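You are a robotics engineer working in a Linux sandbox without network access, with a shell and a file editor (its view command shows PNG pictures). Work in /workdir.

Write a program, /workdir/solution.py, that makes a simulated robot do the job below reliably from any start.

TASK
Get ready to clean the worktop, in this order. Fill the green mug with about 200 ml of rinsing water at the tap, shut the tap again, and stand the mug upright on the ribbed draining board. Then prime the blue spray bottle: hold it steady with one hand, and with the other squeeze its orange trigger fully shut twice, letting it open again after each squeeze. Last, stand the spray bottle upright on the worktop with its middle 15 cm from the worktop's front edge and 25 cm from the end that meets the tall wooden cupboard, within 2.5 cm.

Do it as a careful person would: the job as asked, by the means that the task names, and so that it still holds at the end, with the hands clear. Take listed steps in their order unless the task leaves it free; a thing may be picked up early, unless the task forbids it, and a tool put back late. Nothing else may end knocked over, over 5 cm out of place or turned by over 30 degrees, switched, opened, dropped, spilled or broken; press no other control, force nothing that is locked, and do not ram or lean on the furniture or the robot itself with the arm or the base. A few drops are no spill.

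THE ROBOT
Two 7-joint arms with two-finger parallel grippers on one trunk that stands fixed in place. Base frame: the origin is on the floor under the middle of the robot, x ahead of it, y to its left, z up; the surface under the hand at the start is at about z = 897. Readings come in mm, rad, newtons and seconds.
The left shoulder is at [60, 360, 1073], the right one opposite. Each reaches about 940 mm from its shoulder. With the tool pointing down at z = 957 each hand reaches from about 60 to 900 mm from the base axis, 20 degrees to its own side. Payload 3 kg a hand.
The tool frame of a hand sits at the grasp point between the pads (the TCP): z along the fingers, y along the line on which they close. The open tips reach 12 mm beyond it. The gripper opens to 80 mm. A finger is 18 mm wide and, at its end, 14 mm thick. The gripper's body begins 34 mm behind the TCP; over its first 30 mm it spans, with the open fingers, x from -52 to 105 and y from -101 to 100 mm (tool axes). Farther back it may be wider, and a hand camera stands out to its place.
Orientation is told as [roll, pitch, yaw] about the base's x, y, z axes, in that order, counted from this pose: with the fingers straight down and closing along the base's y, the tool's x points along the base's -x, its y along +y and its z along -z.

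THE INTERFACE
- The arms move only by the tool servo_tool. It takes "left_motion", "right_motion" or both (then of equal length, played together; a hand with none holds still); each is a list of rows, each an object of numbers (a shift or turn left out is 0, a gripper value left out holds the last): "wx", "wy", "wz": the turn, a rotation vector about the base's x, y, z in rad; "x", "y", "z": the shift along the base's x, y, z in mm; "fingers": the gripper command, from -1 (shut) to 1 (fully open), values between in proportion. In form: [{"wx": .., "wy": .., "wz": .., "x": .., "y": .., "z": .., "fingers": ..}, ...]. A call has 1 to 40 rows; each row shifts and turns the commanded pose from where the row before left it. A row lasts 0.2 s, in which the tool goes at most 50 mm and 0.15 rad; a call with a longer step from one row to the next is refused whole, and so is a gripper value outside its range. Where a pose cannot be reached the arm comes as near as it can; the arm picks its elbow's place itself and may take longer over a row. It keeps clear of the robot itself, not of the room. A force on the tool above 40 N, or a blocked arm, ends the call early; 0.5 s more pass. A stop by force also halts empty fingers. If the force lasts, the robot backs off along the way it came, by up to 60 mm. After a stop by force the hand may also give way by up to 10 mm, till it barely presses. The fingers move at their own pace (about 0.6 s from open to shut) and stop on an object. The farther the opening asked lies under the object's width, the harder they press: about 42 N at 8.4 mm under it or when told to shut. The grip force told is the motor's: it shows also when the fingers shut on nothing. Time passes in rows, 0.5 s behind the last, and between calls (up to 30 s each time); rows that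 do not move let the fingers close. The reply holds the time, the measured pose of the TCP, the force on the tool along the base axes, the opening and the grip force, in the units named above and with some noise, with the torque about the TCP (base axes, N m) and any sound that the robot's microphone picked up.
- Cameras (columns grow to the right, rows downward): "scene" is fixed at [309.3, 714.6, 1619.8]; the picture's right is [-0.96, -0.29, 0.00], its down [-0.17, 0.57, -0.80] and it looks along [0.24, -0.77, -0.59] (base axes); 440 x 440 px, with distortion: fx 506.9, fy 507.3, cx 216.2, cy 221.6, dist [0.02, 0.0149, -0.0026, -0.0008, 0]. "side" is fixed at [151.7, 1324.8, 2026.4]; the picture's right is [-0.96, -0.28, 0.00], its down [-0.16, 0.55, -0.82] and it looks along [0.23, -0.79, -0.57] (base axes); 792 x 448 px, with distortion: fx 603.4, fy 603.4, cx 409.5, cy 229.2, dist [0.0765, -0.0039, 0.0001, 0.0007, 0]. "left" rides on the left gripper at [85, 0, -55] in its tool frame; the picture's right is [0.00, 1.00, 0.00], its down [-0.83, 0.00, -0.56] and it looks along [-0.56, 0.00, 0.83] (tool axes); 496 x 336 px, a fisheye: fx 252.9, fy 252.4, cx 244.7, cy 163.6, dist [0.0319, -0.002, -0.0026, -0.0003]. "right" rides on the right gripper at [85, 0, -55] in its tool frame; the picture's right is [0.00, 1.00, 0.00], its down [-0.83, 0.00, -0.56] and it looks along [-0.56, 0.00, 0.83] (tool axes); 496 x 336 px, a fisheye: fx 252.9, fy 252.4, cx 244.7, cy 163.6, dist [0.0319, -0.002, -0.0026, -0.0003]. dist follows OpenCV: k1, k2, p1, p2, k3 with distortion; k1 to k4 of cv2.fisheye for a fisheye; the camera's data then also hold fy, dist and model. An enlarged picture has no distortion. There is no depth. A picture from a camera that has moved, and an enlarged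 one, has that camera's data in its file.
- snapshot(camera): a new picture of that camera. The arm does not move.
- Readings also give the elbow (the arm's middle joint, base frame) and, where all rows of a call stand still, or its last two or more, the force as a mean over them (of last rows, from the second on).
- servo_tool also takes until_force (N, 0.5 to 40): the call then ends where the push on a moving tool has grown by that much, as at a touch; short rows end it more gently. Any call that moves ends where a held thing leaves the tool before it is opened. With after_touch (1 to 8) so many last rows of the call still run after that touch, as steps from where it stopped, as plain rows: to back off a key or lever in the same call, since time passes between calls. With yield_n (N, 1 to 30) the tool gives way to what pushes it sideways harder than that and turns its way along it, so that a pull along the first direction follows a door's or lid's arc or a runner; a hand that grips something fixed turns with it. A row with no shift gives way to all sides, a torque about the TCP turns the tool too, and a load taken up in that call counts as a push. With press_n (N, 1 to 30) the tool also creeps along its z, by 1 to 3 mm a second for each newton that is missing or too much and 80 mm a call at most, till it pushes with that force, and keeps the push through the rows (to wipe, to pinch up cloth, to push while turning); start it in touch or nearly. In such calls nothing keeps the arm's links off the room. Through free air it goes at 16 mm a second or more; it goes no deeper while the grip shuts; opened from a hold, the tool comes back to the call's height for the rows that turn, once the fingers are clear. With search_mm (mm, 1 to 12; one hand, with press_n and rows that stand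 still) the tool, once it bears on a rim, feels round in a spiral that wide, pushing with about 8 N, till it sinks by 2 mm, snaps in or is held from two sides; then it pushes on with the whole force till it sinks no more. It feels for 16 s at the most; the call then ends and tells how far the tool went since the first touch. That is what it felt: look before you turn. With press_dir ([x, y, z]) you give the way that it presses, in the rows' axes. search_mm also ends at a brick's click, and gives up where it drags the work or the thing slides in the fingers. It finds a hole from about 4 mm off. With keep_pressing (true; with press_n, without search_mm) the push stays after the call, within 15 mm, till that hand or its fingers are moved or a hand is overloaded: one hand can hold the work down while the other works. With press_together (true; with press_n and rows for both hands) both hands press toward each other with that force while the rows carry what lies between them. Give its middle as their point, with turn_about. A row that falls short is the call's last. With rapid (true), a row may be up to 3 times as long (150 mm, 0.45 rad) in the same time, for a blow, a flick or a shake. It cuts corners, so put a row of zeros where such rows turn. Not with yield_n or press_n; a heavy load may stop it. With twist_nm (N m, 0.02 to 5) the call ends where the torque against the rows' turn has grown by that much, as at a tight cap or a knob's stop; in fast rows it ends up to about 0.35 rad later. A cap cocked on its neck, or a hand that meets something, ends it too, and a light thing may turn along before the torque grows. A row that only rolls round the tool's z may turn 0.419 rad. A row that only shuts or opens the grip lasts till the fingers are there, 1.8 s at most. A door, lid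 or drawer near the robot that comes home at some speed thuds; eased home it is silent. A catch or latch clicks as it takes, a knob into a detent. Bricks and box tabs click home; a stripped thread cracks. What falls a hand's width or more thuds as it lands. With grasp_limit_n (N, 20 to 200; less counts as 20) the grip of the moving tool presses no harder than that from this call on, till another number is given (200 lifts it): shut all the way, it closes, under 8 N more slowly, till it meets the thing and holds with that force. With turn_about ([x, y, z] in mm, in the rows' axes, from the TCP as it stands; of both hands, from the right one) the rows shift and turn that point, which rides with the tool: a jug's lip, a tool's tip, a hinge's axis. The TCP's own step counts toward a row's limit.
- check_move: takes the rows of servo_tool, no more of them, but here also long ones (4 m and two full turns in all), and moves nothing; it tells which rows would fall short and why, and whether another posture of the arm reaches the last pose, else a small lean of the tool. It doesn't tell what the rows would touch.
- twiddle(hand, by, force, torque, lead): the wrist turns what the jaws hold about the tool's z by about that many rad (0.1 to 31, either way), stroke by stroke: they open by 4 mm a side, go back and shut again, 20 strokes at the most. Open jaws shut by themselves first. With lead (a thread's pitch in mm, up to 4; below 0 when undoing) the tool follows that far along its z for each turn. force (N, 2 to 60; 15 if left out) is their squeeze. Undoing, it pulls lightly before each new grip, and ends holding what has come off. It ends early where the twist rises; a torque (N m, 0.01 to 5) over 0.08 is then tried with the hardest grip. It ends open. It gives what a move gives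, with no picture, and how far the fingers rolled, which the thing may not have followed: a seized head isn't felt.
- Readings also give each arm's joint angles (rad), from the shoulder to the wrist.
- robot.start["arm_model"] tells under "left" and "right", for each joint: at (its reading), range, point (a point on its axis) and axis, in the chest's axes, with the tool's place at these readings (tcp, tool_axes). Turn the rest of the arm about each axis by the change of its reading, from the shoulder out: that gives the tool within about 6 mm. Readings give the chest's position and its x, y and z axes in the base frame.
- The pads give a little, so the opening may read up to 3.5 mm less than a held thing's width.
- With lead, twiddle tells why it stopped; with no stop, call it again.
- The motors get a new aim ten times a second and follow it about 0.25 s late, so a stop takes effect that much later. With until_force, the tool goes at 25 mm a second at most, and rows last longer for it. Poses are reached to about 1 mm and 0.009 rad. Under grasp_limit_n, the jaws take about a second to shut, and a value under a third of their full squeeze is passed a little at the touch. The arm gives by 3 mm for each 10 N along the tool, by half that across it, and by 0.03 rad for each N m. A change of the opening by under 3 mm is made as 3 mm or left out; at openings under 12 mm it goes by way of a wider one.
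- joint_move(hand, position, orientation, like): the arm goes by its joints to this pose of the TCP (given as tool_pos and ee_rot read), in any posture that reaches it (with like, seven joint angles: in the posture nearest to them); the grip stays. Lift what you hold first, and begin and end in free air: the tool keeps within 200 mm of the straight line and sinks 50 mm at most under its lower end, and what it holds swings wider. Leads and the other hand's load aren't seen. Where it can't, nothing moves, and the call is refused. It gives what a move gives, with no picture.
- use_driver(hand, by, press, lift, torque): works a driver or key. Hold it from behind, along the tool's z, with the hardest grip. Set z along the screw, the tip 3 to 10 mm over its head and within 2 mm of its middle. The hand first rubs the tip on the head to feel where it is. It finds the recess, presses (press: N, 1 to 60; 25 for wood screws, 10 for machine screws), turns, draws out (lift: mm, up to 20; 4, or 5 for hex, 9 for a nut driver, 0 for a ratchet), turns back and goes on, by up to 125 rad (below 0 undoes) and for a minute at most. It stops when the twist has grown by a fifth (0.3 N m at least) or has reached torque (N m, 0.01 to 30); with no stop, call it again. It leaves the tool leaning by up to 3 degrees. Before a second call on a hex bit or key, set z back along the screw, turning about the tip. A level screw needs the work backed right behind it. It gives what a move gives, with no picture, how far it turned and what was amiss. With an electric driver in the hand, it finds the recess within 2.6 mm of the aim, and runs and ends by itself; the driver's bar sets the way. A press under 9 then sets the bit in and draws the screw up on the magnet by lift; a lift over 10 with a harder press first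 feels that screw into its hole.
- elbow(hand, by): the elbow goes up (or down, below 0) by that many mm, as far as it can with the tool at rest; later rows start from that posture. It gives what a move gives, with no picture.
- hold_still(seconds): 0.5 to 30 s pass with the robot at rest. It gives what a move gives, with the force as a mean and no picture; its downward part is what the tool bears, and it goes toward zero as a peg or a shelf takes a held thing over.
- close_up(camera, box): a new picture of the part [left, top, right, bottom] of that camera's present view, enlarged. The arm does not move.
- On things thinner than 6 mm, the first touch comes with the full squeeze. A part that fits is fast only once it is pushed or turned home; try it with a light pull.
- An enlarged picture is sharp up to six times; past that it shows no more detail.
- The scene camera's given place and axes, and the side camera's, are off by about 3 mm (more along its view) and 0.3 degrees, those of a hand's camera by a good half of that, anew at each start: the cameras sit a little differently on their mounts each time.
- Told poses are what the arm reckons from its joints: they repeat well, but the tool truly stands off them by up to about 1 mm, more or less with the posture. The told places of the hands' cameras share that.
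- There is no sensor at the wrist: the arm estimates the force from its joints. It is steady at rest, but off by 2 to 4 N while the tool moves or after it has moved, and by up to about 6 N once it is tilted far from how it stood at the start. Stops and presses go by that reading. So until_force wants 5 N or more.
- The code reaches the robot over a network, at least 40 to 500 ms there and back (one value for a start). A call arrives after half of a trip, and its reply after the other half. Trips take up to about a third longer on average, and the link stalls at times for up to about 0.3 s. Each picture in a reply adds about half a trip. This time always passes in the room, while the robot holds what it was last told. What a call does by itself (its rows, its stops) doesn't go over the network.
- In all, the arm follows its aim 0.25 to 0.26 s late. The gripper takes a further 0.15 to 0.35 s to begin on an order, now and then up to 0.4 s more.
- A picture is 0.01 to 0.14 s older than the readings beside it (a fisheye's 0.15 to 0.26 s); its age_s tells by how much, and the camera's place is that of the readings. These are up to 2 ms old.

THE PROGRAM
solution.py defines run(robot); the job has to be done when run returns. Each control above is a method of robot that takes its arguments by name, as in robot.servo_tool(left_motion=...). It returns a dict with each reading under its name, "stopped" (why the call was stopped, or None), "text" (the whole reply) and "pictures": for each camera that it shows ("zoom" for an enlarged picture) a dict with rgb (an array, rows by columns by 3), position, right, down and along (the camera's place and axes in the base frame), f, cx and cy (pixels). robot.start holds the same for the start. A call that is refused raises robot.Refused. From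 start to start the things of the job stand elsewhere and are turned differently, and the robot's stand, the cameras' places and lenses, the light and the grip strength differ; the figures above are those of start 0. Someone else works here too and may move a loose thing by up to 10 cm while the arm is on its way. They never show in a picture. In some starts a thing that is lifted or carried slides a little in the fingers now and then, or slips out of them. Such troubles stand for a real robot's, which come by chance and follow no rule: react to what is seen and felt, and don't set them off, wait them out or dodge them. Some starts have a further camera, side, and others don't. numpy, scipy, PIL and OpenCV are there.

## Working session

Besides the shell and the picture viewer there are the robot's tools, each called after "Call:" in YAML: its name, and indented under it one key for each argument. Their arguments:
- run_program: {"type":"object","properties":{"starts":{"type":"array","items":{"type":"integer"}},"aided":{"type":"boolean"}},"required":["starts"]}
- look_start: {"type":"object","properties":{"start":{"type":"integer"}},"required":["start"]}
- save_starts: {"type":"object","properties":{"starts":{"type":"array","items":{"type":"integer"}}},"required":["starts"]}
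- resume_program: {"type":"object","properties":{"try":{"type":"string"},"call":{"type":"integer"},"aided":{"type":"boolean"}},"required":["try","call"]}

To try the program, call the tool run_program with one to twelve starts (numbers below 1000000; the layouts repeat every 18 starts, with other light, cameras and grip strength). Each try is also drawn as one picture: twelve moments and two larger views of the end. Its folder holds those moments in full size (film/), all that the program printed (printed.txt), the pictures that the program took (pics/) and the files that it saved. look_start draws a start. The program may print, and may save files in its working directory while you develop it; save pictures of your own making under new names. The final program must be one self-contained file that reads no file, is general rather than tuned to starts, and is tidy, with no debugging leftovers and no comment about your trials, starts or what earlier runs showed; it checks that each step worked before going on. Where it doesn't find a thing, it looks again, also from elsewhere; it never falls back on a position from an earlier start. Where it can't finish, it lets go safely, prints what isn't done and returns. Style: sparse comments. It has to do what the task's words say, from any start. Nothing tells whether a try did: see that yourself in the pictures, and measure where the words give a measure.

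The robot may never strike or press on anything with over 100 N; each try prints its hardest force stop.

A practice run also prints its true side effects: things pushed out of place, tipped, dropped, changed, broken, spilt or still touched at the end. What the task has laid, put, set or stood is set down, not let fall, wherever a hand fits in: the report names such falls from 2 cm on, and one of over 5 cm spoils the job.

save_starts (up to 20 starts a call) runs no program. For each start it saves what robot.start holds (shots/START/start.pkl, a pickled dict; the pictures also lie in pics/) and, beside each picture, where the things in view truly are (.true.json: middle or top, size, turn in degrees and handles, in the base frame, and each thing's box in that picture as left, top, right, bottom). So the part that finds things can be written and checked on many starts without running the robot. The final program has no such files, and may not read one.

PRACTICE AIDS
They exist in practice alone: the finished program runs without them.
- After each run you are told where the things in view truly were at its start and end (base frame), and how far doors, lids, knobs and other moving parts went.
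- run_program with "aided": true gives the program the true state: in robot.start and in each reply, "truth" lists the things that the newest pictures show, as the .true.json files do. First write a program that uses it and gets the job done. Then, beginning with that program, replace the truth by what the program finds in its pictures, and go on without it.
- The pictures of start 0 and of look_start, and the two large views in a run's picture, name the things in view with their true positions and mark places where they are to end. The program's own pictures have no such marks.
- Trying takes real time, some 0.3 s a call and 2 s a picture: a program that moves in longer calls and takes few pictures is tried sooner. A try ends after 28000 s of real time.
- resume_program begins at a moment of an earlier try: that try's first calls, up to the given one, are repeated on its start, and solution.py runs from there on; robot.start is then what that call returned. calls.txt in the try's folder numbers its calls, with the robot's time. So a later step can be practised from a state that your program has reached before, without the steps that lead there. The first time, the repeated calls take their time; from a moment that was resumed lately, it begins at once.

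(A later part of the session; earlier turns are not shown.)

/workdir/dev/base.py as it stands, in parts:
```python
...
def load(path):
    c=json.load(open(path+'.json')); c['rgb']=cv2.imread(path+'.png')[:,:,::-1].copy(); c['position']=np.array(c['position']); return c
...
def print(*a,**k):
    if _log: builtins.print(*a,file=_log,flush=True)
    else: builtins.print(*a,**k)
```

View /workdir/view/a.png

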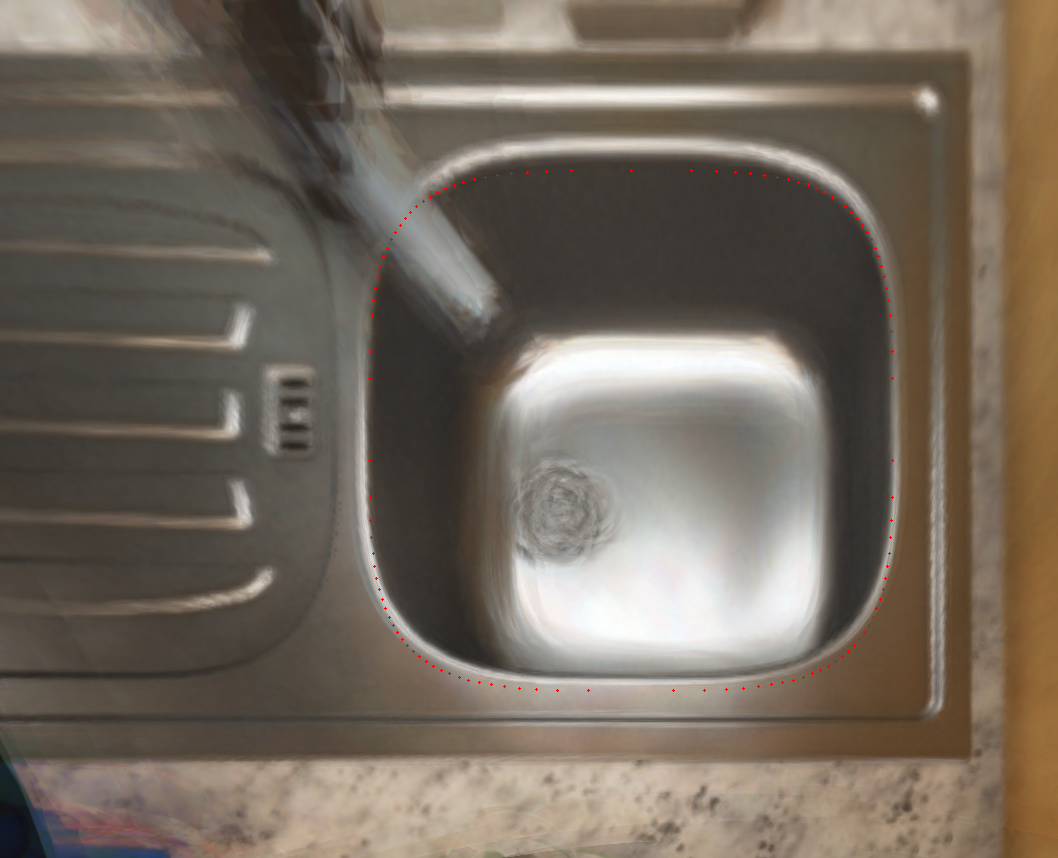

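```bash
cd /workdir; cat > dev/p1.py <<'E'
"""Fill the mug at the tap and stand it on the drainer, prime the spray bottle and put it in its place.

Lengths are in mm. Fittings are given in the worktop's frame: u from its front edge, v from the cupboard.
"""
from collections import namedtuple

import cv2
import numpy as np
from scipy.optimize import least_squares
from scipy.spatial.transform import Rotation

UP = np.array([0.0, 0.0, 1.0])
TOOL_DOWN = np.diag([-1.0, 1.0, -1.0])

TOP, BASIN_FLOOR, DRAINER_TOP = 900.0, 756.0, 892.0
BASIN, BASIN_HALF = np.array([509.0, 259.0]), 183.5
DRAINER, DRAINER_HALF = np.array([510.0, 675.0]), np.array([130.0, 120.0])
TAP, LEVER_PIVOT_Z, LEVER_Z, LEVER_LENGTH, LEVER_WIDTH = (679.0, 464.0), 1019.0, 1046.0, 97.0, 19.0
SPOUT_REACH, SPOUT_Z = 222.0, 984.0
BOTTLE_GOAL = (150.0, 250.0)
FURNITURE = np.array([
    [[-30, -600, 0], [900, 0, 2400]],       # tall cupboard
    [[350, 815, 1500], [900, 1320, 1630]],  # cooker hood
    [[505, 0, 1465], [900, 2400, 2400]],    # wall cupboards
    [[770, 0, 0], [900, 2400, 1140]],       # things along the wall
    [[330, 900, 0], [900, 1500, 1090]],     # hob and pan
], float)

MUG_HEIGHT, MUG_RADIUS, MUG_BORE, MUG_DEPTH = 95.0, 39.0, 35.5, 91.0
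WATER_ML, ML_PER_MM = 200.0, np.pi * MUG_BORE ** 2 / 1000

Pose = namedtuple("Pose", "p R")


class Failed(Exception):
    pass


# ---------------------------------------------------------------- geometry

def unit(v):
    return np.asarray(v, float) / np.linalg.norm(v)


def along(degrees):
    a = np.radians(degrees)
    return np.stack([np.cos(a), np.sin(a), np.zeros_like(a)], -1)


def wrap(degrees):
    return (degrees + 180) % 360 - 180


def turn(vector):
    return cv2.Rodrigues(np.asarray(vector, float))[0]


def turn_between(Ra, Rb):
    return cv2.Rodrigues(Rb @ Ra.T)[0].ravel()


def spin(degrees):
    return turn(UP * np.radians(degrees))


def heading_of(vector):
    return np.degrees(np.arctan2(vector[1], vector[0]))


def lean_of(R):
    return np.degrees(np.arccos(np.clip(R[2, 2], -1, 1)))


def tool(heading, tilt=0.0, roll=0.0):
    """Fingers tilted from straight down toward a heading, and rolled about themselves (degrees)."""
    return spin(heading) @ turn([0, -np.radians(tilt), 0]) @ TOOL_DOWN @ spin(roll)


def shifted(pose, by):
    return Pose(pose.p + by, pose.R)


def at_height(p, z):
    return np.array([p[0], p[1], z])


def between(a, b, share):
    return Pose(a.p + (b.p - a.p) * share, turn(turn_between(a.R, b.R) * share) @ a.R)


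def steps_between(a, b, shift, angle):
    return max(np.linalg.norm(b.p - a.p) / shift, np.linalg.norm(turn_between(a.R, b.R)) / angle)


def placed(points, pose):
    return np.asarray(points, float) @ pose.R.T + pose.p


def relative(points, pose):
    return (np.asarray(points, float) - pose.p) @ pose.R


def placed_balls(balls, pose):
    balls = np.asarray(balls, float)
    return np.column_stack([placed(balls[:, :3], pose), balls[:, 3]])


def ball_chain(a, b, radius, count):
    return np.column_stack([np.linspace(a, b, count), np.full(count, radius)])


MUG_BALLS = np.array([[0, 0, 62, 43], [0, 0, 45, 41], [59, 0, 68, 21], [57, 0, 42, 21]], float)
BOTTLE_BALLS = np.vstack([
    ball_chain([23, 0, 32], [23, 0, 100], 31, 4), ball_chain([-23, 0, 32], [-23, 0, 100], 31, 4),
    [[0, 0, 130, 38], [0, 0, 160, 25], [0, 0, 188, 16], [0, 0, 216, 19], [-33, 0, 237, 14]],
    ball_chain([-22, 0, 253], [50, 0, 257], 18, 6), ball_chain([42, 0, 206], [40, 0, 235], 10, 3)])
HAND_BALLS = np.vstack(
    [ball_chain([0, -84, z], [0, 84, z], 20, 8) for z in (-53, -75, -97)]
    + [ball_chain([0, 0, -135], [0, 0, -215], 47, 3),
       [[-42, 0, -54, 20], [-42, 0, -72, 20], [91, 0, -66, 24], [55, 0, -83, 16],
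        [-12, 66, -130, 29], [-12, -66, -130, 29]]])


class Worktop:
    """The worktop's frame, the turn of the tap's two arms, and the free space above."""

    def __init__(self, x, y, yaw):
        self.frame = Pose(np.array([x, y, 0.0]), spin(yaw))
        self.yaw = yaw
        self.spout = self.lever = None

    def at(self, u, v, z=TOP):
        return placed([u, v, z], self.frame)

    def local(self, points):
        return relative(points, self.frame)

    def inside_basin(self, points):
        offset = self.local(points)[..., :2] - BASIN
        return BASIN_HALF - (offset ** 4).sum(-1) ** 0.25

    def inside_drainer(self, point):
        return (DRAINER_HALF - np.abs(self.local(point)[:2] - DRAINER)).min()

    def floor_under(self, point):
        if self.inside_basin(point) > 0:
            return BASIN_FLOOR
        return DRAINER_TOP if self.inside_drainer(point) > -15 else TOP

    def outlet(self):
        return self.at(*TAP, SPOUT_Z) - SPOUT_REACH * along(self.spout)

    def tap_balls(self):
        balls = [ball_chain(self.at(*TAP, 910), self.at(*TAP, 1018), 28, 6)]
        if self.spout is not None:
            balls.append(ball_chain(self.at(*TAP, 962), self.outlet(), 20, 20))
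        return np.vstack(balls)

    def distance(self, points):
        q = self.local(points)
        outside = np.maximum(FURNITURE[:, 0] - q[:, None], q[:, None] - FURNITURE[:, 1])
        furniture = np.linalg.norm(np.maximum(outside, 0), axis=-1).min(1)
        depth = TOP - q[:, 2]
        basin = np.minimum(self.inside_basin(points) - 0.12 * np.maximum(depth, 0), q[:, 2] - BASIN_FLOOR)
        counter = np.hypot(np.maximum(-depth, 0), np.maximum(basin, -q[:, 0]).clip(0))
        return np.minimum(furniture, np.minimum(counter, np.maximum(q[:, 2] - BASIN_FLOOR, -q[:, 0])))


def gap_between(balls, others):
    if len(others) == 0:
        return np.inf
    apart = np.linalg.norm(balls[:, None, :3] - others[None, :, :3], axis=-1)
    return (apart - balls[:, None, 3] - others[None, :, 3]).min()


# ---------------------------------------------------------------- the arms

class Kinematics:
    """Foresees the postures that an arm takes along a path, and the room that it needs."""

    def __init__(self, model, chest):
        self.zero, self.limits = np.array(model["at"]), np.array(model["range"])
        self.points = placed(model["point"], chest)
        self.axes = np.array([unit(chest.R @ axis) for axis in model["axis"]])
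        tool_axes = Rotation.from_matrix(np.array(model["tool_axes"]).T).as_matrix()
        self.tcp = Pose(placed(model["tcp"], chest), chest.R @ tool_axes)

    def forward(self, q):
        R, t = np.eye(3), np.zeros(3)
        points, axes = np.empty((7, 3)), np.empty((7, 3))
        for i, change in enumerate(q - self.zero):
            points[i], axes[i] = R @ self.points[i] + t, R @ self.axes[i]
            R = R @ turn(self.axes[i] * change)
            t = points[i] - R @ self.points[i]
        return Pose(R @ self.tcp.p + t, R @ self.tcp.R), points, axes

    @staticmethod
    def jacobian(pose, points, axes):
        return np.vstack([np.cross(axes, pose.p - points).T / 300, axes.T])

    def room(self, q):
        return np.minimum(q - self.limits[:, 0], self.limits[:, 1] - q)

    def solve(self, q, goal):
        """The joints that reach the goal with the least motion from q, or None."""
        for _ in range(15):
            pose, points, axes = self.forward(q)
            error = np.r_[(goal.p - pose.p) / 300, turn_between(pose.R, goal.R)]
            if np.linalg.norm(error) < 2e-3:
                return q
            J = self.jacobian(pose, points, axes)
            step = J.T @ np.linalg.solve(J @ J.T + 5e-4 * np.eye(6), error)
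            q = q + step * min(1, 0.3 / np.abs(step).max())
        return None

    def swivel(self, q):
        """Degrees by which the elbow leans to the right of upright."""
        _, points, axes = self.forward(q)
        right = unit(np.cross(points[4] - points[0], UP))
        top = np.cross(right, unit(points[4] - points[0]))
        elbow = points[3] - points[0]
        return np.degrees(np.arctan2(elbow @ right, elbow @ top))

    def swing(self, q, swivel):
        """Postures that bring the elbow to a swivel with the tool at rest."""
        goal, postures = self.forward(q)[0], [q]
        for _ in range(40):
            missing = swivel - self.swivel(q)
            if abs(missing) < 2.5:
                break
            free = np.linalg.svd(self.jacobian(*self.forward(q)))[2][-1]
            rate = (self.swivel(q + 0.01 * free) - self.swivel(q)) / 0.01
            q = self.solve(q + free * np.clip(missing / (rate or 1), -0.2, 0.2), goal)
            if q is None or self.room(q).min() < 0.1:
                break
            postures.append(q)
        return postures

    def follow(self, q, path):
        """Postures along a path of poses and elbow swivels, or None where it leaves the reach."""
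        postures, pose = [q], self.forward(q)[0]
        for goal in path:
            if not isinstance(goal, Pose):
                postures += self.swing(postures[-1], goal)
                continue
            count = int(steps_between(pose, goal, 35, 0.16)) + 1
            for k in range(1, count + 1):
                q = self.solve(postures[-1], between(pose, goal, k / count))
                if q is None or self.room(q).min() < 0.04 or q[3] < 0.62:
                    return None
                postures.append(q)
            pose = goal
        return postures

    def balls(self, q, opening=80.0):
        pose, points, axes = self.forward(q)
        shoulder, elbow, wrist = points[0], points[3], points[4]
        upper, fore = unit(points[2] - shoulder), axes[4] * np.sign(axes[4] @ (wrist - elbow))
        arm = [[*(wrist - back * fore + side * axes[5]), radius] for back, side, radius in (
            (0, 0, 56), (0, 72, 60), (50, 90, 38), (90, 88, 35), (130, 80, 36), (180, 50, 52),
            (225, 0, 60), (280, 0, 60), (335, 0, 58))]
        arm += [[*(shoulder + out * upper), 62] for out in (130, 190, 250)]
        arm += [[*(elbow + side * axes[3]), 60] for side in (-55, 55)]
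        fingers = [[0, side * (opening / 2 + out), z, 11] for side in (-1, 1) for out, z in ((7, 3), (17, -20))]
        return np.vstack([arm, placed_balls(np.vstack([HAND_BALLS, fingers]), pose)])


class Arm:
    def __init__(self, robot, side, readings):
        self.robot, self.side, self.readings = robot, side, readings
        chest = Pose(np.array(readings["chest position"]), np.array(readings["chest axes"]).T)
        self.model = Kinematics(readings["arm_model"][side], chest)
        self.aim = self.pose

    def read(self, name):
        return np.array(self.readings[f"{self.side}_{name}"], float)

    @property
    def pose(self):
        return Pose(self.read("tool_pos"), Rotation.from_euler("xyz", self.read("ee_rot")).as_matrix() @ TOOL_DOWN)

    @property
    def joints(self):
        return self.read("joint angles")

    @property
    def opening(self):
        return float(self.read("gripper_width"))

    def balls(self):
        return self.model.balls(self.joints, self.opening)

    def call(self, name, **arguments):
        reply = getattr(self.robot, name)(**arguments)
        self.readings.update(reply)
        return reply

    def rows_to(self, goal, shares):
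        """Rows from the commanded pose to the goal, each covering its share of the way."""
        step = np.r_[goal.p - self.aim.p, turn_between(self.aim.R, goal.R)]
        self.aim = goal
        return [dict(zip(("x", "y", "z", "wx", "wy", "wz"), (step * share).tolist()))
                for share in np.divide(shares, np.sum(shares))]

    def play(self, rows, **options):
        """Returns why the arm stopped early, or None."""
        for first in range(0, len(rows), 40):
            stopped = self.call("servo_tool", **{f"{self.side}_motion": rows[first:first + 40]}, **options)["stopped"]
            if stopped:
                self.aim = self.pose
                return stopped
        return None

    def move(self, path, pace=40.0, opening=None, **options):
        """Follows poses and elbow swivels at a pace in mm a row; returns why it stopped early, or None."""
        rows = []
        for goal in path:
            if isinstance(goal, Pose):
                count = int(steps_between(self.aim, goal, pace, min(0.14, pace / 200))) + 1
                part = self.rows_to(goal, [0.33] + [1] * count + [0.33] if pace > 12 else [1] * count)
                if opening is not None:
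                    part[0]["fingers"] = opening / 40 - 1
                if len(rows) + len(part) <= 40:
                    rows += part
                    continue
                stopped, rows = self.play(rows, **options), part
            else:
                stopped, rows = self.play(rows, **options) or self.set_elbow(goal), []
            if stopped:
                return stopped
        return self.play(rows, **options)

    def set_elbow(self, swivel):
        postures = self.model.swing(self.joints, swivel)
        if len(postures) == 1:
            return None
        orientation = Rotation.from_matrix(self.aim.R @ TOOL_DOWN).as_euler("xyz")
        stopped = self.call("joint_move", hand=self.side, position=self.aim.p.tolist(),
                            orientation=orientation.tolist(), like=postures[-1].tolist())["stopped"]
        if stopped:
            self.aim = self.pose
        return stopped

    def go(self, path, pace=40.0, opening=None):
        """A move through free air that has to arrive."""
        stopped = self.move(path, pace, opening)
        goal = self.aim
        if not stopped and steps_between(self.pose, goal, 4, 0.03) > 1:
            self.aim = self.pose
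            stopped = self.move([goal], 10)
        if stopped or steps_between(self.pose, goal, 8, 0.06) > 1:
            self.aim = self.pose
            raise Failed(f"the {self.side} hand did not arrive ({stopped or 'it fell short'})")

    def grip(self, opening):
        self.play([{"fingers": opening / 40 - 1}])
        for _ in range(4):
            before = self.opening
            if abs(before - opening) < 2.5 or (opening < before and self.read("gripper_force") > 15):
                break
            self.rest()
        return self.opening

    def rest(self, seconds=0.5):
        self.call("hold_still", seconds=seconds)
E
cat > /tmp/a.py <<'E'
exec(open('dev/p1.py').read())
import pickle,time
np.set_printoptions(precision=2,suppress=True,linewidth=200)
s=pickle.load(open('shots/0/start.pkl','rb')); L=Arm(None,'left',s); Rr=Arm(None,'right',s)
W=Worktop(250,-450,0)
def clear(arm,Q,ob,op=80): 
    B=[arm.model.balls(q,op) for q in Q]
    return min((W.distance(b[:,:3])-b[:,3]).min() for b in B), min(gap_between(b,ob) for b in B)
qL=L.model.follow(L.joints,[Pose(np.array([360,330,1290.]),tool(0)),0])[-1]
qR=Rr.model.follow(Rr.joints,[Pose(np.array([400,-250,1290.]),tool(0)),0])[-1]
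for P in ([450,0],[450,60],[480,0]):
 for yaw in (-110,-90,-70):
  B=Pose(np.array([*P,900.]),spin(yaw))
  g=Pose(placed([-18,0,95],B),tool(yaw,62))
  QL=L.model.follow(qL,[Pose(placed([-140,0,300],B),tool(yaw,30)),0,shifted(g,-along(yaw)*90),g])
  if QL is None: print(P,yaw,'left none'); continue
  print(P,yaw,'L',QL[-1],round(L.model.swivel(QL[-1])),np.round(clear(L,QL,[])))
  for th,roll in ((80,0),(80,180),(80,-180),(90,0)):
    t=Pose(placed([12,0,209],B),tool(yaw+90,th,roll)); pre=shifted(t,-t.R[:,2]*70)
    for sw in (-20,0,20,40):
      QR=Rr.model.follow(qR,[Pose(pre.p+[0,-80,120],tool(yaw+90,30,roll/2)),sw,pre,t])
      if QR is not None: print('     R',th,roll,sw,QR[-1],round(Rr.model.swivel(QR[-1])),np.round(clear(Rr,QR,L.model.balls(QL[-1],55))))
E
python3 /tmp/a.py | head -50
```

```text
[450, 0] -110 L [ 0.44  0.09 -0.01  2.32  1.28  1.16 -2.34] 0 [22. inf]
     R 80 -180 -20 [ 0.21 -0.14  0.85  2.39 -1.47  1.27 -0.87] -6 [96. 19.]
     R 80 -180 0 [ 0.89 -0.09  0.2   2.39 -1.51  1.35 -0.86] -1 [87. 19.]
     R 80 -180 20 [ 1.5  -0.1  -0.39  2.39 -1.54  1.39 -0.86] 2 [24. 19.]
     R 80 -180 40 [ 2.09 -0.16 -0.96  2.39 -1.59  1.48 -0.86] 8 [-60.  19.]
[450, 0] -90 L [ 0.65 -0.04 -0.13  2.49  1.63  0.87 -2.35] 0 [22. inf]
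     R 80 0 -20 [-0.58 -1.27  1.33  2.67 -0.42 -0.12  1.63] -73 [96. 19.]
     R 80 -180 -20 [-0.25 -0.57  1.09  2.52 -1.69  0.55 -0.7 ] -31 [96. 19.]
     R 80 -180 0 [ 0.65 -0.25  0.3   2.54 -1.84  0.94 -0.79] -4 [92. 19.]
     R 80 -180 20 [ 1.17 -0.25 -0.19  2.55 -1.88  1.05 -0.82] 3 [54. 19.]
     R 80 -180 40 [ 1.7  -0.32 -0.69  2.56 -1.94  1.19 -0.87] 12 [-31.  19.]
     R 90 0 -20 [-0.62 -1.53  1.41  2.69 -0.34 -0.18  1.75] -88 [94. 13.]
[450, 0] -70 L [ 1.65 -0.18 -0.98  2.53  2.12  0.46 -2.57] -9 [22. inf]
     R 80 -180 0 [ 0.09 -0.38  0.68  2.53 -2.4   0.5  -0.36] -15 [96. 19.]
     R 80 -180 20 [ 0.85 -0.31 -0.05  2.57 -2.36  0.67 -0.6 ] 1 [56. 19.]
     R 80 -180 40 [ 1.4  -0.37 -0.57  2.6  -2.36  0.79 -0.74] 12 [-12.  19.]
[450, 60] -110 L [ 0.3   0.04 -0.    2.39  1.2   1.24 -2.38] 0 [22. inf]
     R 80 -180 -20 [ 0.27  0.1   0.91  2.21 -1.52  1.48 -0.88] 5 [96. 19.]
     R 80 -180 0 [ 1.05  0.06  0.11  2.21 -1.48  1.42 -0.89] 0 [72. 19.]
     R 80 -180 20 [ 1.8   0.08 -0.65  2.21 -1.45  1.37 -0.89] -3 [-9. 19.]
     R 80 -180 40 [ 2.39  0.2  -1.29  2.21 -1.36  1.25 -0.91] -11 [-53.  19.]
[450, 60] -90 L [ 0.48 -0.11 -0.11  2.58  1.52  0.96 -2.36] -1 [22. inf]
     R 80 0 -20 [-0.61 -1.18  1.37  2.48 -0.67  0.05  1.85] -69 [96. 19.]
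     R 80 -180 -20 [-0.16 -0.24  1.15  2.38 -1.7   0.87 -0.8 ] -13 [96. 19.]
     R 80 -180 0 [ 0.83 -0.1   0.21  2.39 -1.78  1.05 -0.83] -1 [84. 19.]
     R 80 -180 20 [ 1.47 -0.1  -0.41  2.39 -1.81  1.1  -0.84] 2 [19. 19.]
     R 80 -180 40 [ 1.96 -0.15 -0.88  2.39 -1.85  1.17 -0.86] 7 [-60.  19.]
     R 90 0 -20 [-0.64 -1.45  1.4   2.5  -0.61 -0.01  1.98] -85 [94. 13.]
[450, 60] -70 L [ 1.05 -0.23 -0.52  2.66  1.95  0.56 -2.48] -7 [22. inf]
     R 80 -180 0 [ 0.4  -0.19  0.48  2.43 -2.24  0.65 -0.59] -5 [95. 19.]
     R 80 -180 20 [ 1.13 -0.18 -0.23  2.45 -2.24  0.75 -0.68] 2 [40. 19.]
     R 80 -180 40 [ 1.67 -0.24 -0.74  2.47 -2.26  0.84 -0.76] 10 [-39.  19.]
[480, 0] -110 L [ 0.5   0.17 -0.11  2.23  1.27  1.2  -2.33] 1 [22. inf]
     R 80 -180 -20 [ 0.17 -0.07  0.84  2.34 -1.53  1.27 -0.87] -3 [96. 19.]
     R 80 -180 0 [ 0.87 -0.05  0.16  2.34 -1.56  1.31 -0.87] 0 [81. 19.]
     R 80 -180 20 [ 1.54 -0.05 -0.5   2.34 -1.58  1.34 -0.87] 2 [15. 19.]
     R 80 -180 40 [ 2.09 -0.09 -1.03  2.34 -1.61  1.39 -0.87] 5 [-60.  19.]
[480, 0] -90 L [ 0.57  0.03 -0.08  2.41  1.59  0.9  -2.33] 0 [22. inf]
     R 80 0 -20 [-0.71 -1.27  1.34  2.61 -0.52 -0.18  1.72] -73 [96. 19.]
     R 80 -180 -20 [-0.44 -0.58  1.19  2.45 -1.75  0.48 -0.65] -33 [96. 19.]
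     R 80 -180 0 [ 0.58 -0.2   0.31  2.48 -1.9   0.91 -0.78] -4 [85. 19.]
     R 80 -180 20 [ 1.13 -0.19 -0.22  2.49 -1.93  1.   -0.81] 3 [50. 19.]
     R 80 -180 40 [ 1.68 -0.26 -0.74  2.5  -1.98  1.11 -0.85] 11 [-38.  19.]
     R 90 0 -20 [-0.74 -1.55  1.4   2.63 -0.42 -0.24  1.83] -89 [94. 13.]
[480, 0] -70 L [ 1.11 -0.05 -0.49  2.48  2.04  0.58 -2.45] -1 [22. inf]
     R 80 -180 0 [ 0.09 -0.29  0.64  2.47 -2.46  0.52 -0.37] -11 [87. 19.]
     R 80 -180 20 [ 0.83 -0.24 -0.08  2.5  -2.43  0.64 -0.55] 1 [47. 19.]
     R 80 -180 40 [ 1.37 -0.3  -0.6   2.52 -2.42  0.73 -0.68] 10 [-18.  19.]
```

```bash
cd /workdir; ls; ls dev runs; cat dev/p1.py
```

```text
dev
pics
runs
shots
solution.py
start0
view
dev:
base.py
e1.py
e2.py
e3.py
e4.py
kin.py
ktruth.py
mk.sh
mont.py
montage.py
p1.py
rect.py
truths.py
truths2.py

runs:
002_start10
003_start0
004_start0
005_start0
006_start0
"""Fill the mug at the tap and stand it on the drainer, prime the spray bottle and put it in its place.

Lengths are in mm. Fittings are given in the worktop's frame: u from its front edge, v from the cupboard.
"""
from collections import namedtuple

import cv2
import numpy as np
from scipy.optimize import least_squares
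from scipy.spatial.transform import Rotation

UP = np.array([0.0, 0.0, 1.0])
TOOL_DOWN = np.diag([-1.0, 1.0, -1.0])

TOP, BASIN_FLOOR, DRAINER_TOP = 900.0, 756.0, 892.0
BASIN, BASIN_HALF = np.array([509.0, 259.0]), 183.5
DRAINER, DRAINER_HALF = np.array([510.0, 675.0]), np.array([130.0, 120.0])
TAP, LEVER_PIVOT_Z, LEVER_Z, LEVER_LENGTH, LEVER_WIDTH = (679.0, 464.0), 1019.0, 1046.0, 97.0, 19.0
SPOUT_REACH, SPOUT_Z = 222.0, 984.0
BOTTLE_GOAL = (150.0, 250.0)
FURNITURE = np.array([
    [[-30, -600, 0], [900, 0, 2400]],       # tall cupboard
    [[350, 815, 1500], [900, 1320, 1630]],  # cooker hood
    [[505, 0, 1465], [900, 2400, 2400]],    # wall cupboards
    [[770, 0, 0], [900, 2400, 1140]],       # things along the wall
    [[330, 900, 0], [900, 1500, 1090]],     # hob and pan
], float)

MUG_HEIGHT, MUG_RADIUS, MUG_BORE, MUG_DEPTH = 95.0, 39.0, 35.5, 91.0
WATER_ML, ML_PER_MM = 200.0, np.pi * MUG_BORE ** 2 / 1000

Pose = namedtuple("Pose", "p R")


class Failed(Exception):
    pass


# ---------------------------------------------------------------- geometry

def unit(v):
    return np.asarray(v, float) / np.linalg.norm(v)


def along(degrees):
    a = np.radians(degrees)
    return np.stack([np.cos(a), np.sin(a), np.zeros_like(a)], -1)


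def wrap(degrees):
    return (degrees + 180) % 360 - 180


def turn(vector):
    return cv2.Rodrigues(np.asarray(vector, float))[0]


def turn_between(Ra, Rb):
    return cv2.Rodrigues(Rb @ Ra.T)[0].ravel()


def spin(degrees):
    return turn(UP * np.radians(degrees))


def heading_of(vector):
    return np.degrees(np.arctan2(vector[1], vector[0]))


def lean_of(R):
    return np.degrees(np.arccos(np.clip(R[2, 2], -1, 1)))


def tool(heading, tilt=0.0, roll=0.0):
    """Fingers tilted from straight down toward a heading, and rolled about themselves (degrees)."""
    return spin(heading) @ turn([0, -np.radians(tilt), 0]) @ TOOL_DOWN @ spin(roll)


def shifted(pose, by):
    return Pose(pose.p + by, pose.R)


def at_height(p, z):
    return np.array([p[0], p[1], z])


def between(a, b, share):
    return Pose(a.p + (b.p - a.p) * share, turn(turn_between(a.R, b.R) * share) @ a.R)


def steps_between(a, b, shift, angle):
    return max(np.linalg.norm(b.p - a.p) / shift, np.linalg.norm(turn_between(a.R, b.R)) / angle)


def placed(points, pose):
    return np.asarray(points, float) @ pose.R.T + pose.p


def relative(points, pose):
    return (np.asarray(points, float) - pose.p) @ pose.R


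def placed_balls(balls, pose):
    balls = np.asarray(balls, float)
    return np.column_stack([placed(balls[:, :3], pose), balls[:, 3]])


def ball_chain(a, b, radius, count):
    return np.column_stack([np.linspace(a, b, count), np.full(count, radius)])


MUG_BALLS = np.array([[0, 0, 62, 43], [0, 0, 45, 41], [59, 0, 68, 21], [57, 0, 42, 21]], float)
BOTTLE_BALLS = np.vstack([
    ball_chain([23, 0, 32], [23, 0, 100], 31, 4), ball_chain([-23, 0, 32], [-23, 0, 100], 31, 4),
    [[0, 0, 130, 38], [0, 0, 160, 25], [0, 0, 188, 16], [0, 0, 216, 19], [-33, 0, 237, 14]],
    ball_chain([-22, 0, 253], [50, 0, 257], 18, 6), ball_chain([42, 0, 206], [40, 0, 235], 10, 3)])
HAND_BALLS = np.vstack(
    [ball_chain([0, -84, z], [0, 84, z], 20, 8) for z in (-53, -75, -97)]
    + [ball_chain([0, 0, -135], [0, 0, -215], 47, 3),
       [[-42, 0, -54, 20], [-42, 0, -72, 20], [91, 0, -66, 24], [55, 0, -83, 16],
        [-12, 66, -130, 29], [-12, -66, -130, 29]]])


class Worktop:
    """The worktop's frame, the turn of the tap's two arms, and the free space above."""

    def __init__(self, x, y, yaw):
        self.frame = Pose(np.array([x, y, 0.0]), spin(yaw))
        self.yaw = yaw
        self.spout = self.lever = None

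    def at(self, u, v, z=TOP):
        return placed([u, v, z], self.frame)

    def local(self, points):
        return relative(points, self.frame)

    def inside_basin(self, points):
        offset = self.local(points)[..., :2] - BASIN
        return BASIN_HALF - (offset ** 4).sum(-1) ** 0.25

    def inside_drainer(self, point):
        return (DRAINER_HALF - np.abs(self.local(point)[:2] - DRAINER)).min()

    def floor_under(self, point):
        if self.inside_basin(point) > 0:
            return BASIN_FLOOR
        return DRAINER_TOP if self.inside_drainer(point) > -15 else TOP

    def outlet(self):
        return self.at(*TAP, SPOUT_Z) - SPOUT_REACH * along(self.spout)

    def tap_balls(self):
        balls = [ball_chain(self.at(*TAP, 910), self.at(*TAP, 1018), 28, 6)]
        if self.spout is not None:
            balls.append(ball_chain(self.at(*TAP, 962), self.outlet(), 20, 20))
        return np.vstack(balls)

    def distance(self, points):
        q = self.local(points)
        outside = np.maximum(FURNITURE[:, 0] - q[:, None], q[:, None] - FURNITURE[:, 1])
        furniture = np.linalg.norm(np.maximum(outside, 0), axis=-1).min(1)
        depth = TOP - q[:, 2]
        basin = np.minimum(self.inside_basin(points) - 0.12 * np.maximum(depth, 0), q[:, 2] - BASIN_FLOOR)
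        counter = np.hypot(np.maximum(-depth, 0), np.maximum(basin, -q[:, 0]).clip(0))
        return np.minimum(furniture, np.minimum(counter, np.maximum(q[:, 2] - BASIN_FLOOR, -q[:, 0])))


def gap_between(balls, others):
    if len(others) == 0:
        return np.inf
    apart = np.linalg.norm(balls[:, None, :3] - others[None, :, :3], axis=-1)
    return (apart - balls[:, None, 3] - others[None, :, 3]).min()


# ---------------------------------------------------------------- the arms

class Kinematics:
    """Foresees the postures that an arm takes along a path, and the room that it needs."""

    def __init__(self, model, chest):
        self.zero, self.limits = np.array(model["at"]), np.array(model["range"])
        self.points = placed(model["point"], chest)
        self.axes = np.array([unit(chest.R @ axis) for axis in model["axis"]])
        tool_axes = Rotation.from_matrix(np.array(model["tool_axes"]).T).as_matrix()
        self.tcp = Pose(placed(model["tcp"], chest), chest.R @ tool_axes)

    def forward(self, q):
        R, t = np.eye(3), np.zeros(3)
        points, axes = np.empty((7, 3)), np.empty((7, 3))
        for i, change in enumerate(q - self.zero):
            points[i], axes[i] = R @ self.points[i] + t, R @ self.axes[i]
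            R = R @ turn(self.axes[i] * change)
            t = points[i] - R @ self.points[i]
        return Pose(R @ self.tcp.p + t, R @ self.tcp.R), points, axes

    @staticmethod
    def jacobian(pose, points, axes):
        return np.vstack([np.cross(axes, pose.p - points).T / 300, axes.T])

    def room(self, q):
        return np.minimum(q - self.limits[:, 0], self.limits[:, 1] - q)

    def solve(self, q, goal):
        """The joints that reach the goal with the least motion from q, or None."""
        for _ in range(15):
            pose, points, axes = self.forward(q)
            error = np.r_[(goal.p - pose.p) / 300, turn_between(pose.R, goal.R)]
            if np.linalg.norm(error) < 2e-3:
                return q
            J = self.jacobian(pose, points, axes)
            step = J.T @ np.linalg.solve(J @ J.T + 5e-4 * np.eye(6), error)
            q = q + step * min(1, 0.3 / np.abs(step).max())
        return None

    def swivel(self, q):
        """Degrees by which the elbow leans to the right of upright."""
        _, points, axes = self.forward(q)
        right = unit(np.cross(points[4] - points[0], UP))
        top = np.cross(right, unit(points[4] - points[0]))
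        elbow = points[3] - points[0]
        return np.degrees(np.arctan2(elbow @ right, elbow @ top))

    def swing(self, q, swivel):
        """Postures that bring the elbow to a swivel with the tool at rest."""
        goal, postures = self.forward(q)[0], [q]
        for _ in range(40):
            missing = swivel - self.swivel(q)
            if abs(missing) < 2.5:
                break
            free = np.linalg.svd(self.jacobian(*self.forward(q)))[2][-1]
            rate = (self.swivel(q + 0.01 * free) - self.swivel(q)) / 0.01
            q = self.solve(q + free * np.clip(missing / (rate or 1), -0.2, 0.2), goal)
            if q is None or self.room(q).min() < 0.1:
                break
            postures.append(q)
        return postures

    def follow(self, q, path):
        """Postures along a path of poses and elbow swivels, or None where it leaves the reach."""
        postures, pose = [q], self.forward(q)[0]
        for goal in path:
            if not isinstance(goal, Pose):
                postures += self.swing(postures[-1], goal)
                continue
            count = int(steps_between(pose, goal, 35, 0.16)) + 1
            for k in range(1, count + 1):
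                q = self.solve(postures[-1], between(pose, goal, k / count))
                if q is None or self.room(q).min() < 0.04 or q[3] < 0.62:
                    return None
                postures.append(q)
            pose = goal
        return postures

    def balls(self, q, opening=80.0):
        pose, points, axes = self.forward(q)
        shoulder, elbow, wrist = points[0], points[3], points[4]
        upper, fore = unit(points[2] - shoulder), axes[4] * np.sign(axes[4] @ (wrist - elbow))
        arm = [[*(wrist - back * fore + side * axes[5]), radius] for back, side, radius in (
            (0, 0, 56), (0, 72, 60), (50, 90, 38), (90, 88, 35), (130, 80, 36), (180, 50, 52),
            (225, 0, 60), (280, 0, 60), (335, 0, 58))]
        arm += [[*(shoulder + out * upper), 62] for out in (130, 190, 250)]
        arm += [[*(elbow + side * axes[3]), 60] for side in (-55, 55)]
        fingers = [[0, side * (opening / 2 + out), z, 11] for side in (-1, 1) for out, z in ((7, 3), (17, -20))]
        return np.vstack([arm, placed_balls(np.vstack([HAND_BALLS, fingers]), pose)])


class Arm:
    def __init__(self, robot, side, readings):
        self.robot, self.side, self.readings = robot, side, readings
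        chest = Pose(np.array(readings["chest position"]), np.array(readings["chest axes"]).T)
        self.model = Kinematics(readings["arm_model"][side], chest)
        self.aim = self.pose

    def read(self, name):
        return np.array(self.readings[f"{self.side}_{name}"], float)

    @property
    def pose(self):
        return Pose(self.read("tool_pos"), Rotation.from_euler("xyz", self.read("ee_rot")).as_matrix() @ TOOL_DOWN)

    @property
    def joints(self):
        return self.read("joint angles")

    @property
    def opening(self):
        return float(self.read("gripper_width"))

    def balls(self):
        return self.model.balls(self.joints, self.opening)

    def call(self, name, **arguments):
        reply = getattr(self.robot, name)(**arguments)
        self.readings.update(reply)
        return reply

    def rows_to(self, goal, shares):
        """Rows from the commanded pose to the goal, each covering its share of the way."""
        step = np.r_[goal.p - self.aim.p, turn_between(self.aim.R, goal.R)]
        self.aim = goal
        return [dict(zip(("x", "y", "z", "wx", "wy", "wz"), (step * share).tolist()))
                for share in np.divide(shares, np.sum(shares))]

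    def play(self, rows, **options):
        """Returns why the arm stopped early, or None."""
        for first in range(0, len(rows), 40):
            stopped = self.call("servo_tool", **{f"{self.side}_motion": rows[first:first + 40]}, **options)["stopped"]
            if stopped:
                self.aim = self.pose
                return stopped
        return None

    def move(self, path, pace=40.0, opening=None, **options):
        """Follows poses and elbow swivels at a pace in mm a row; returns why it stopped early, or None."""
        rows = []
        for goal in path:
            if isinstance(goal, Pose):
                count = int(steps_between(self.aim, goal, pace, min(0.14, pace / 200))) + 1
                part = self.rows_to(goal, [0.33] + [1] * count + [0.33] if pace > 12 else [1] * count)
                if opening is not None:
                    part[0]["fingers"] = opening / 40 - 1
                if len(rows) + len(part) <= 40:
                    rows += part
                    continue
                stopped, rows = self.play(rows, **options), part
            else:
                stopped, rows = self.play(rows, **options) or self.set_elbow(goal), []
            if stopped:
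                return stopped
        return self.play(rows, **options)

    def set_elbow(self, swivel):
        postures = self.model.swing(self.joints, swivel)
        if len(postures) == 1:
            return None
        orientation = Rotation.from_matrix(self.aim.R @ TOOL_DOWN).as_euler("xyz")
        stopped = self.call("joint_move", hand=self.side, position=self.aim.p.tolist(),
                            orientation=orientation.tolist(), like=postures[-1].tolist())["stopped"]
        if stopped:
            self.aim = self.pose
        return stopped

    def go(self, path, pace=40.0, opening=None):
        """A move through free air that has to arrive."""
        stopped = self.move(path, pace, opening)
        goal = self.aim
        if not stopped and steps_between(self.pose, goal, 4, 0.03) > 1:
            self.aim = self.pose
            stopped = self.move([goal], 10)
        if stopped or steps_between(self.pose, goal, 8, 0.06) > 1:
            self.aim = self.pose
            raise Failed(f"the {self.side} hand did not arrive ({stopped or 'it fell short'})")

    def grip(self, opening):
        self.play([{"fingers": opening / 40 - 1}])
        for _ in range(4):
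            before = self.opening
            if abs(before - opening) < 2.5 or (opening < before and self.read("gripper_force") > 15):
                break
            self.rest()
        return self.opening

    def rest(self, seconds=0.5):
        self.call("hold_still", seconds=seconds)
```

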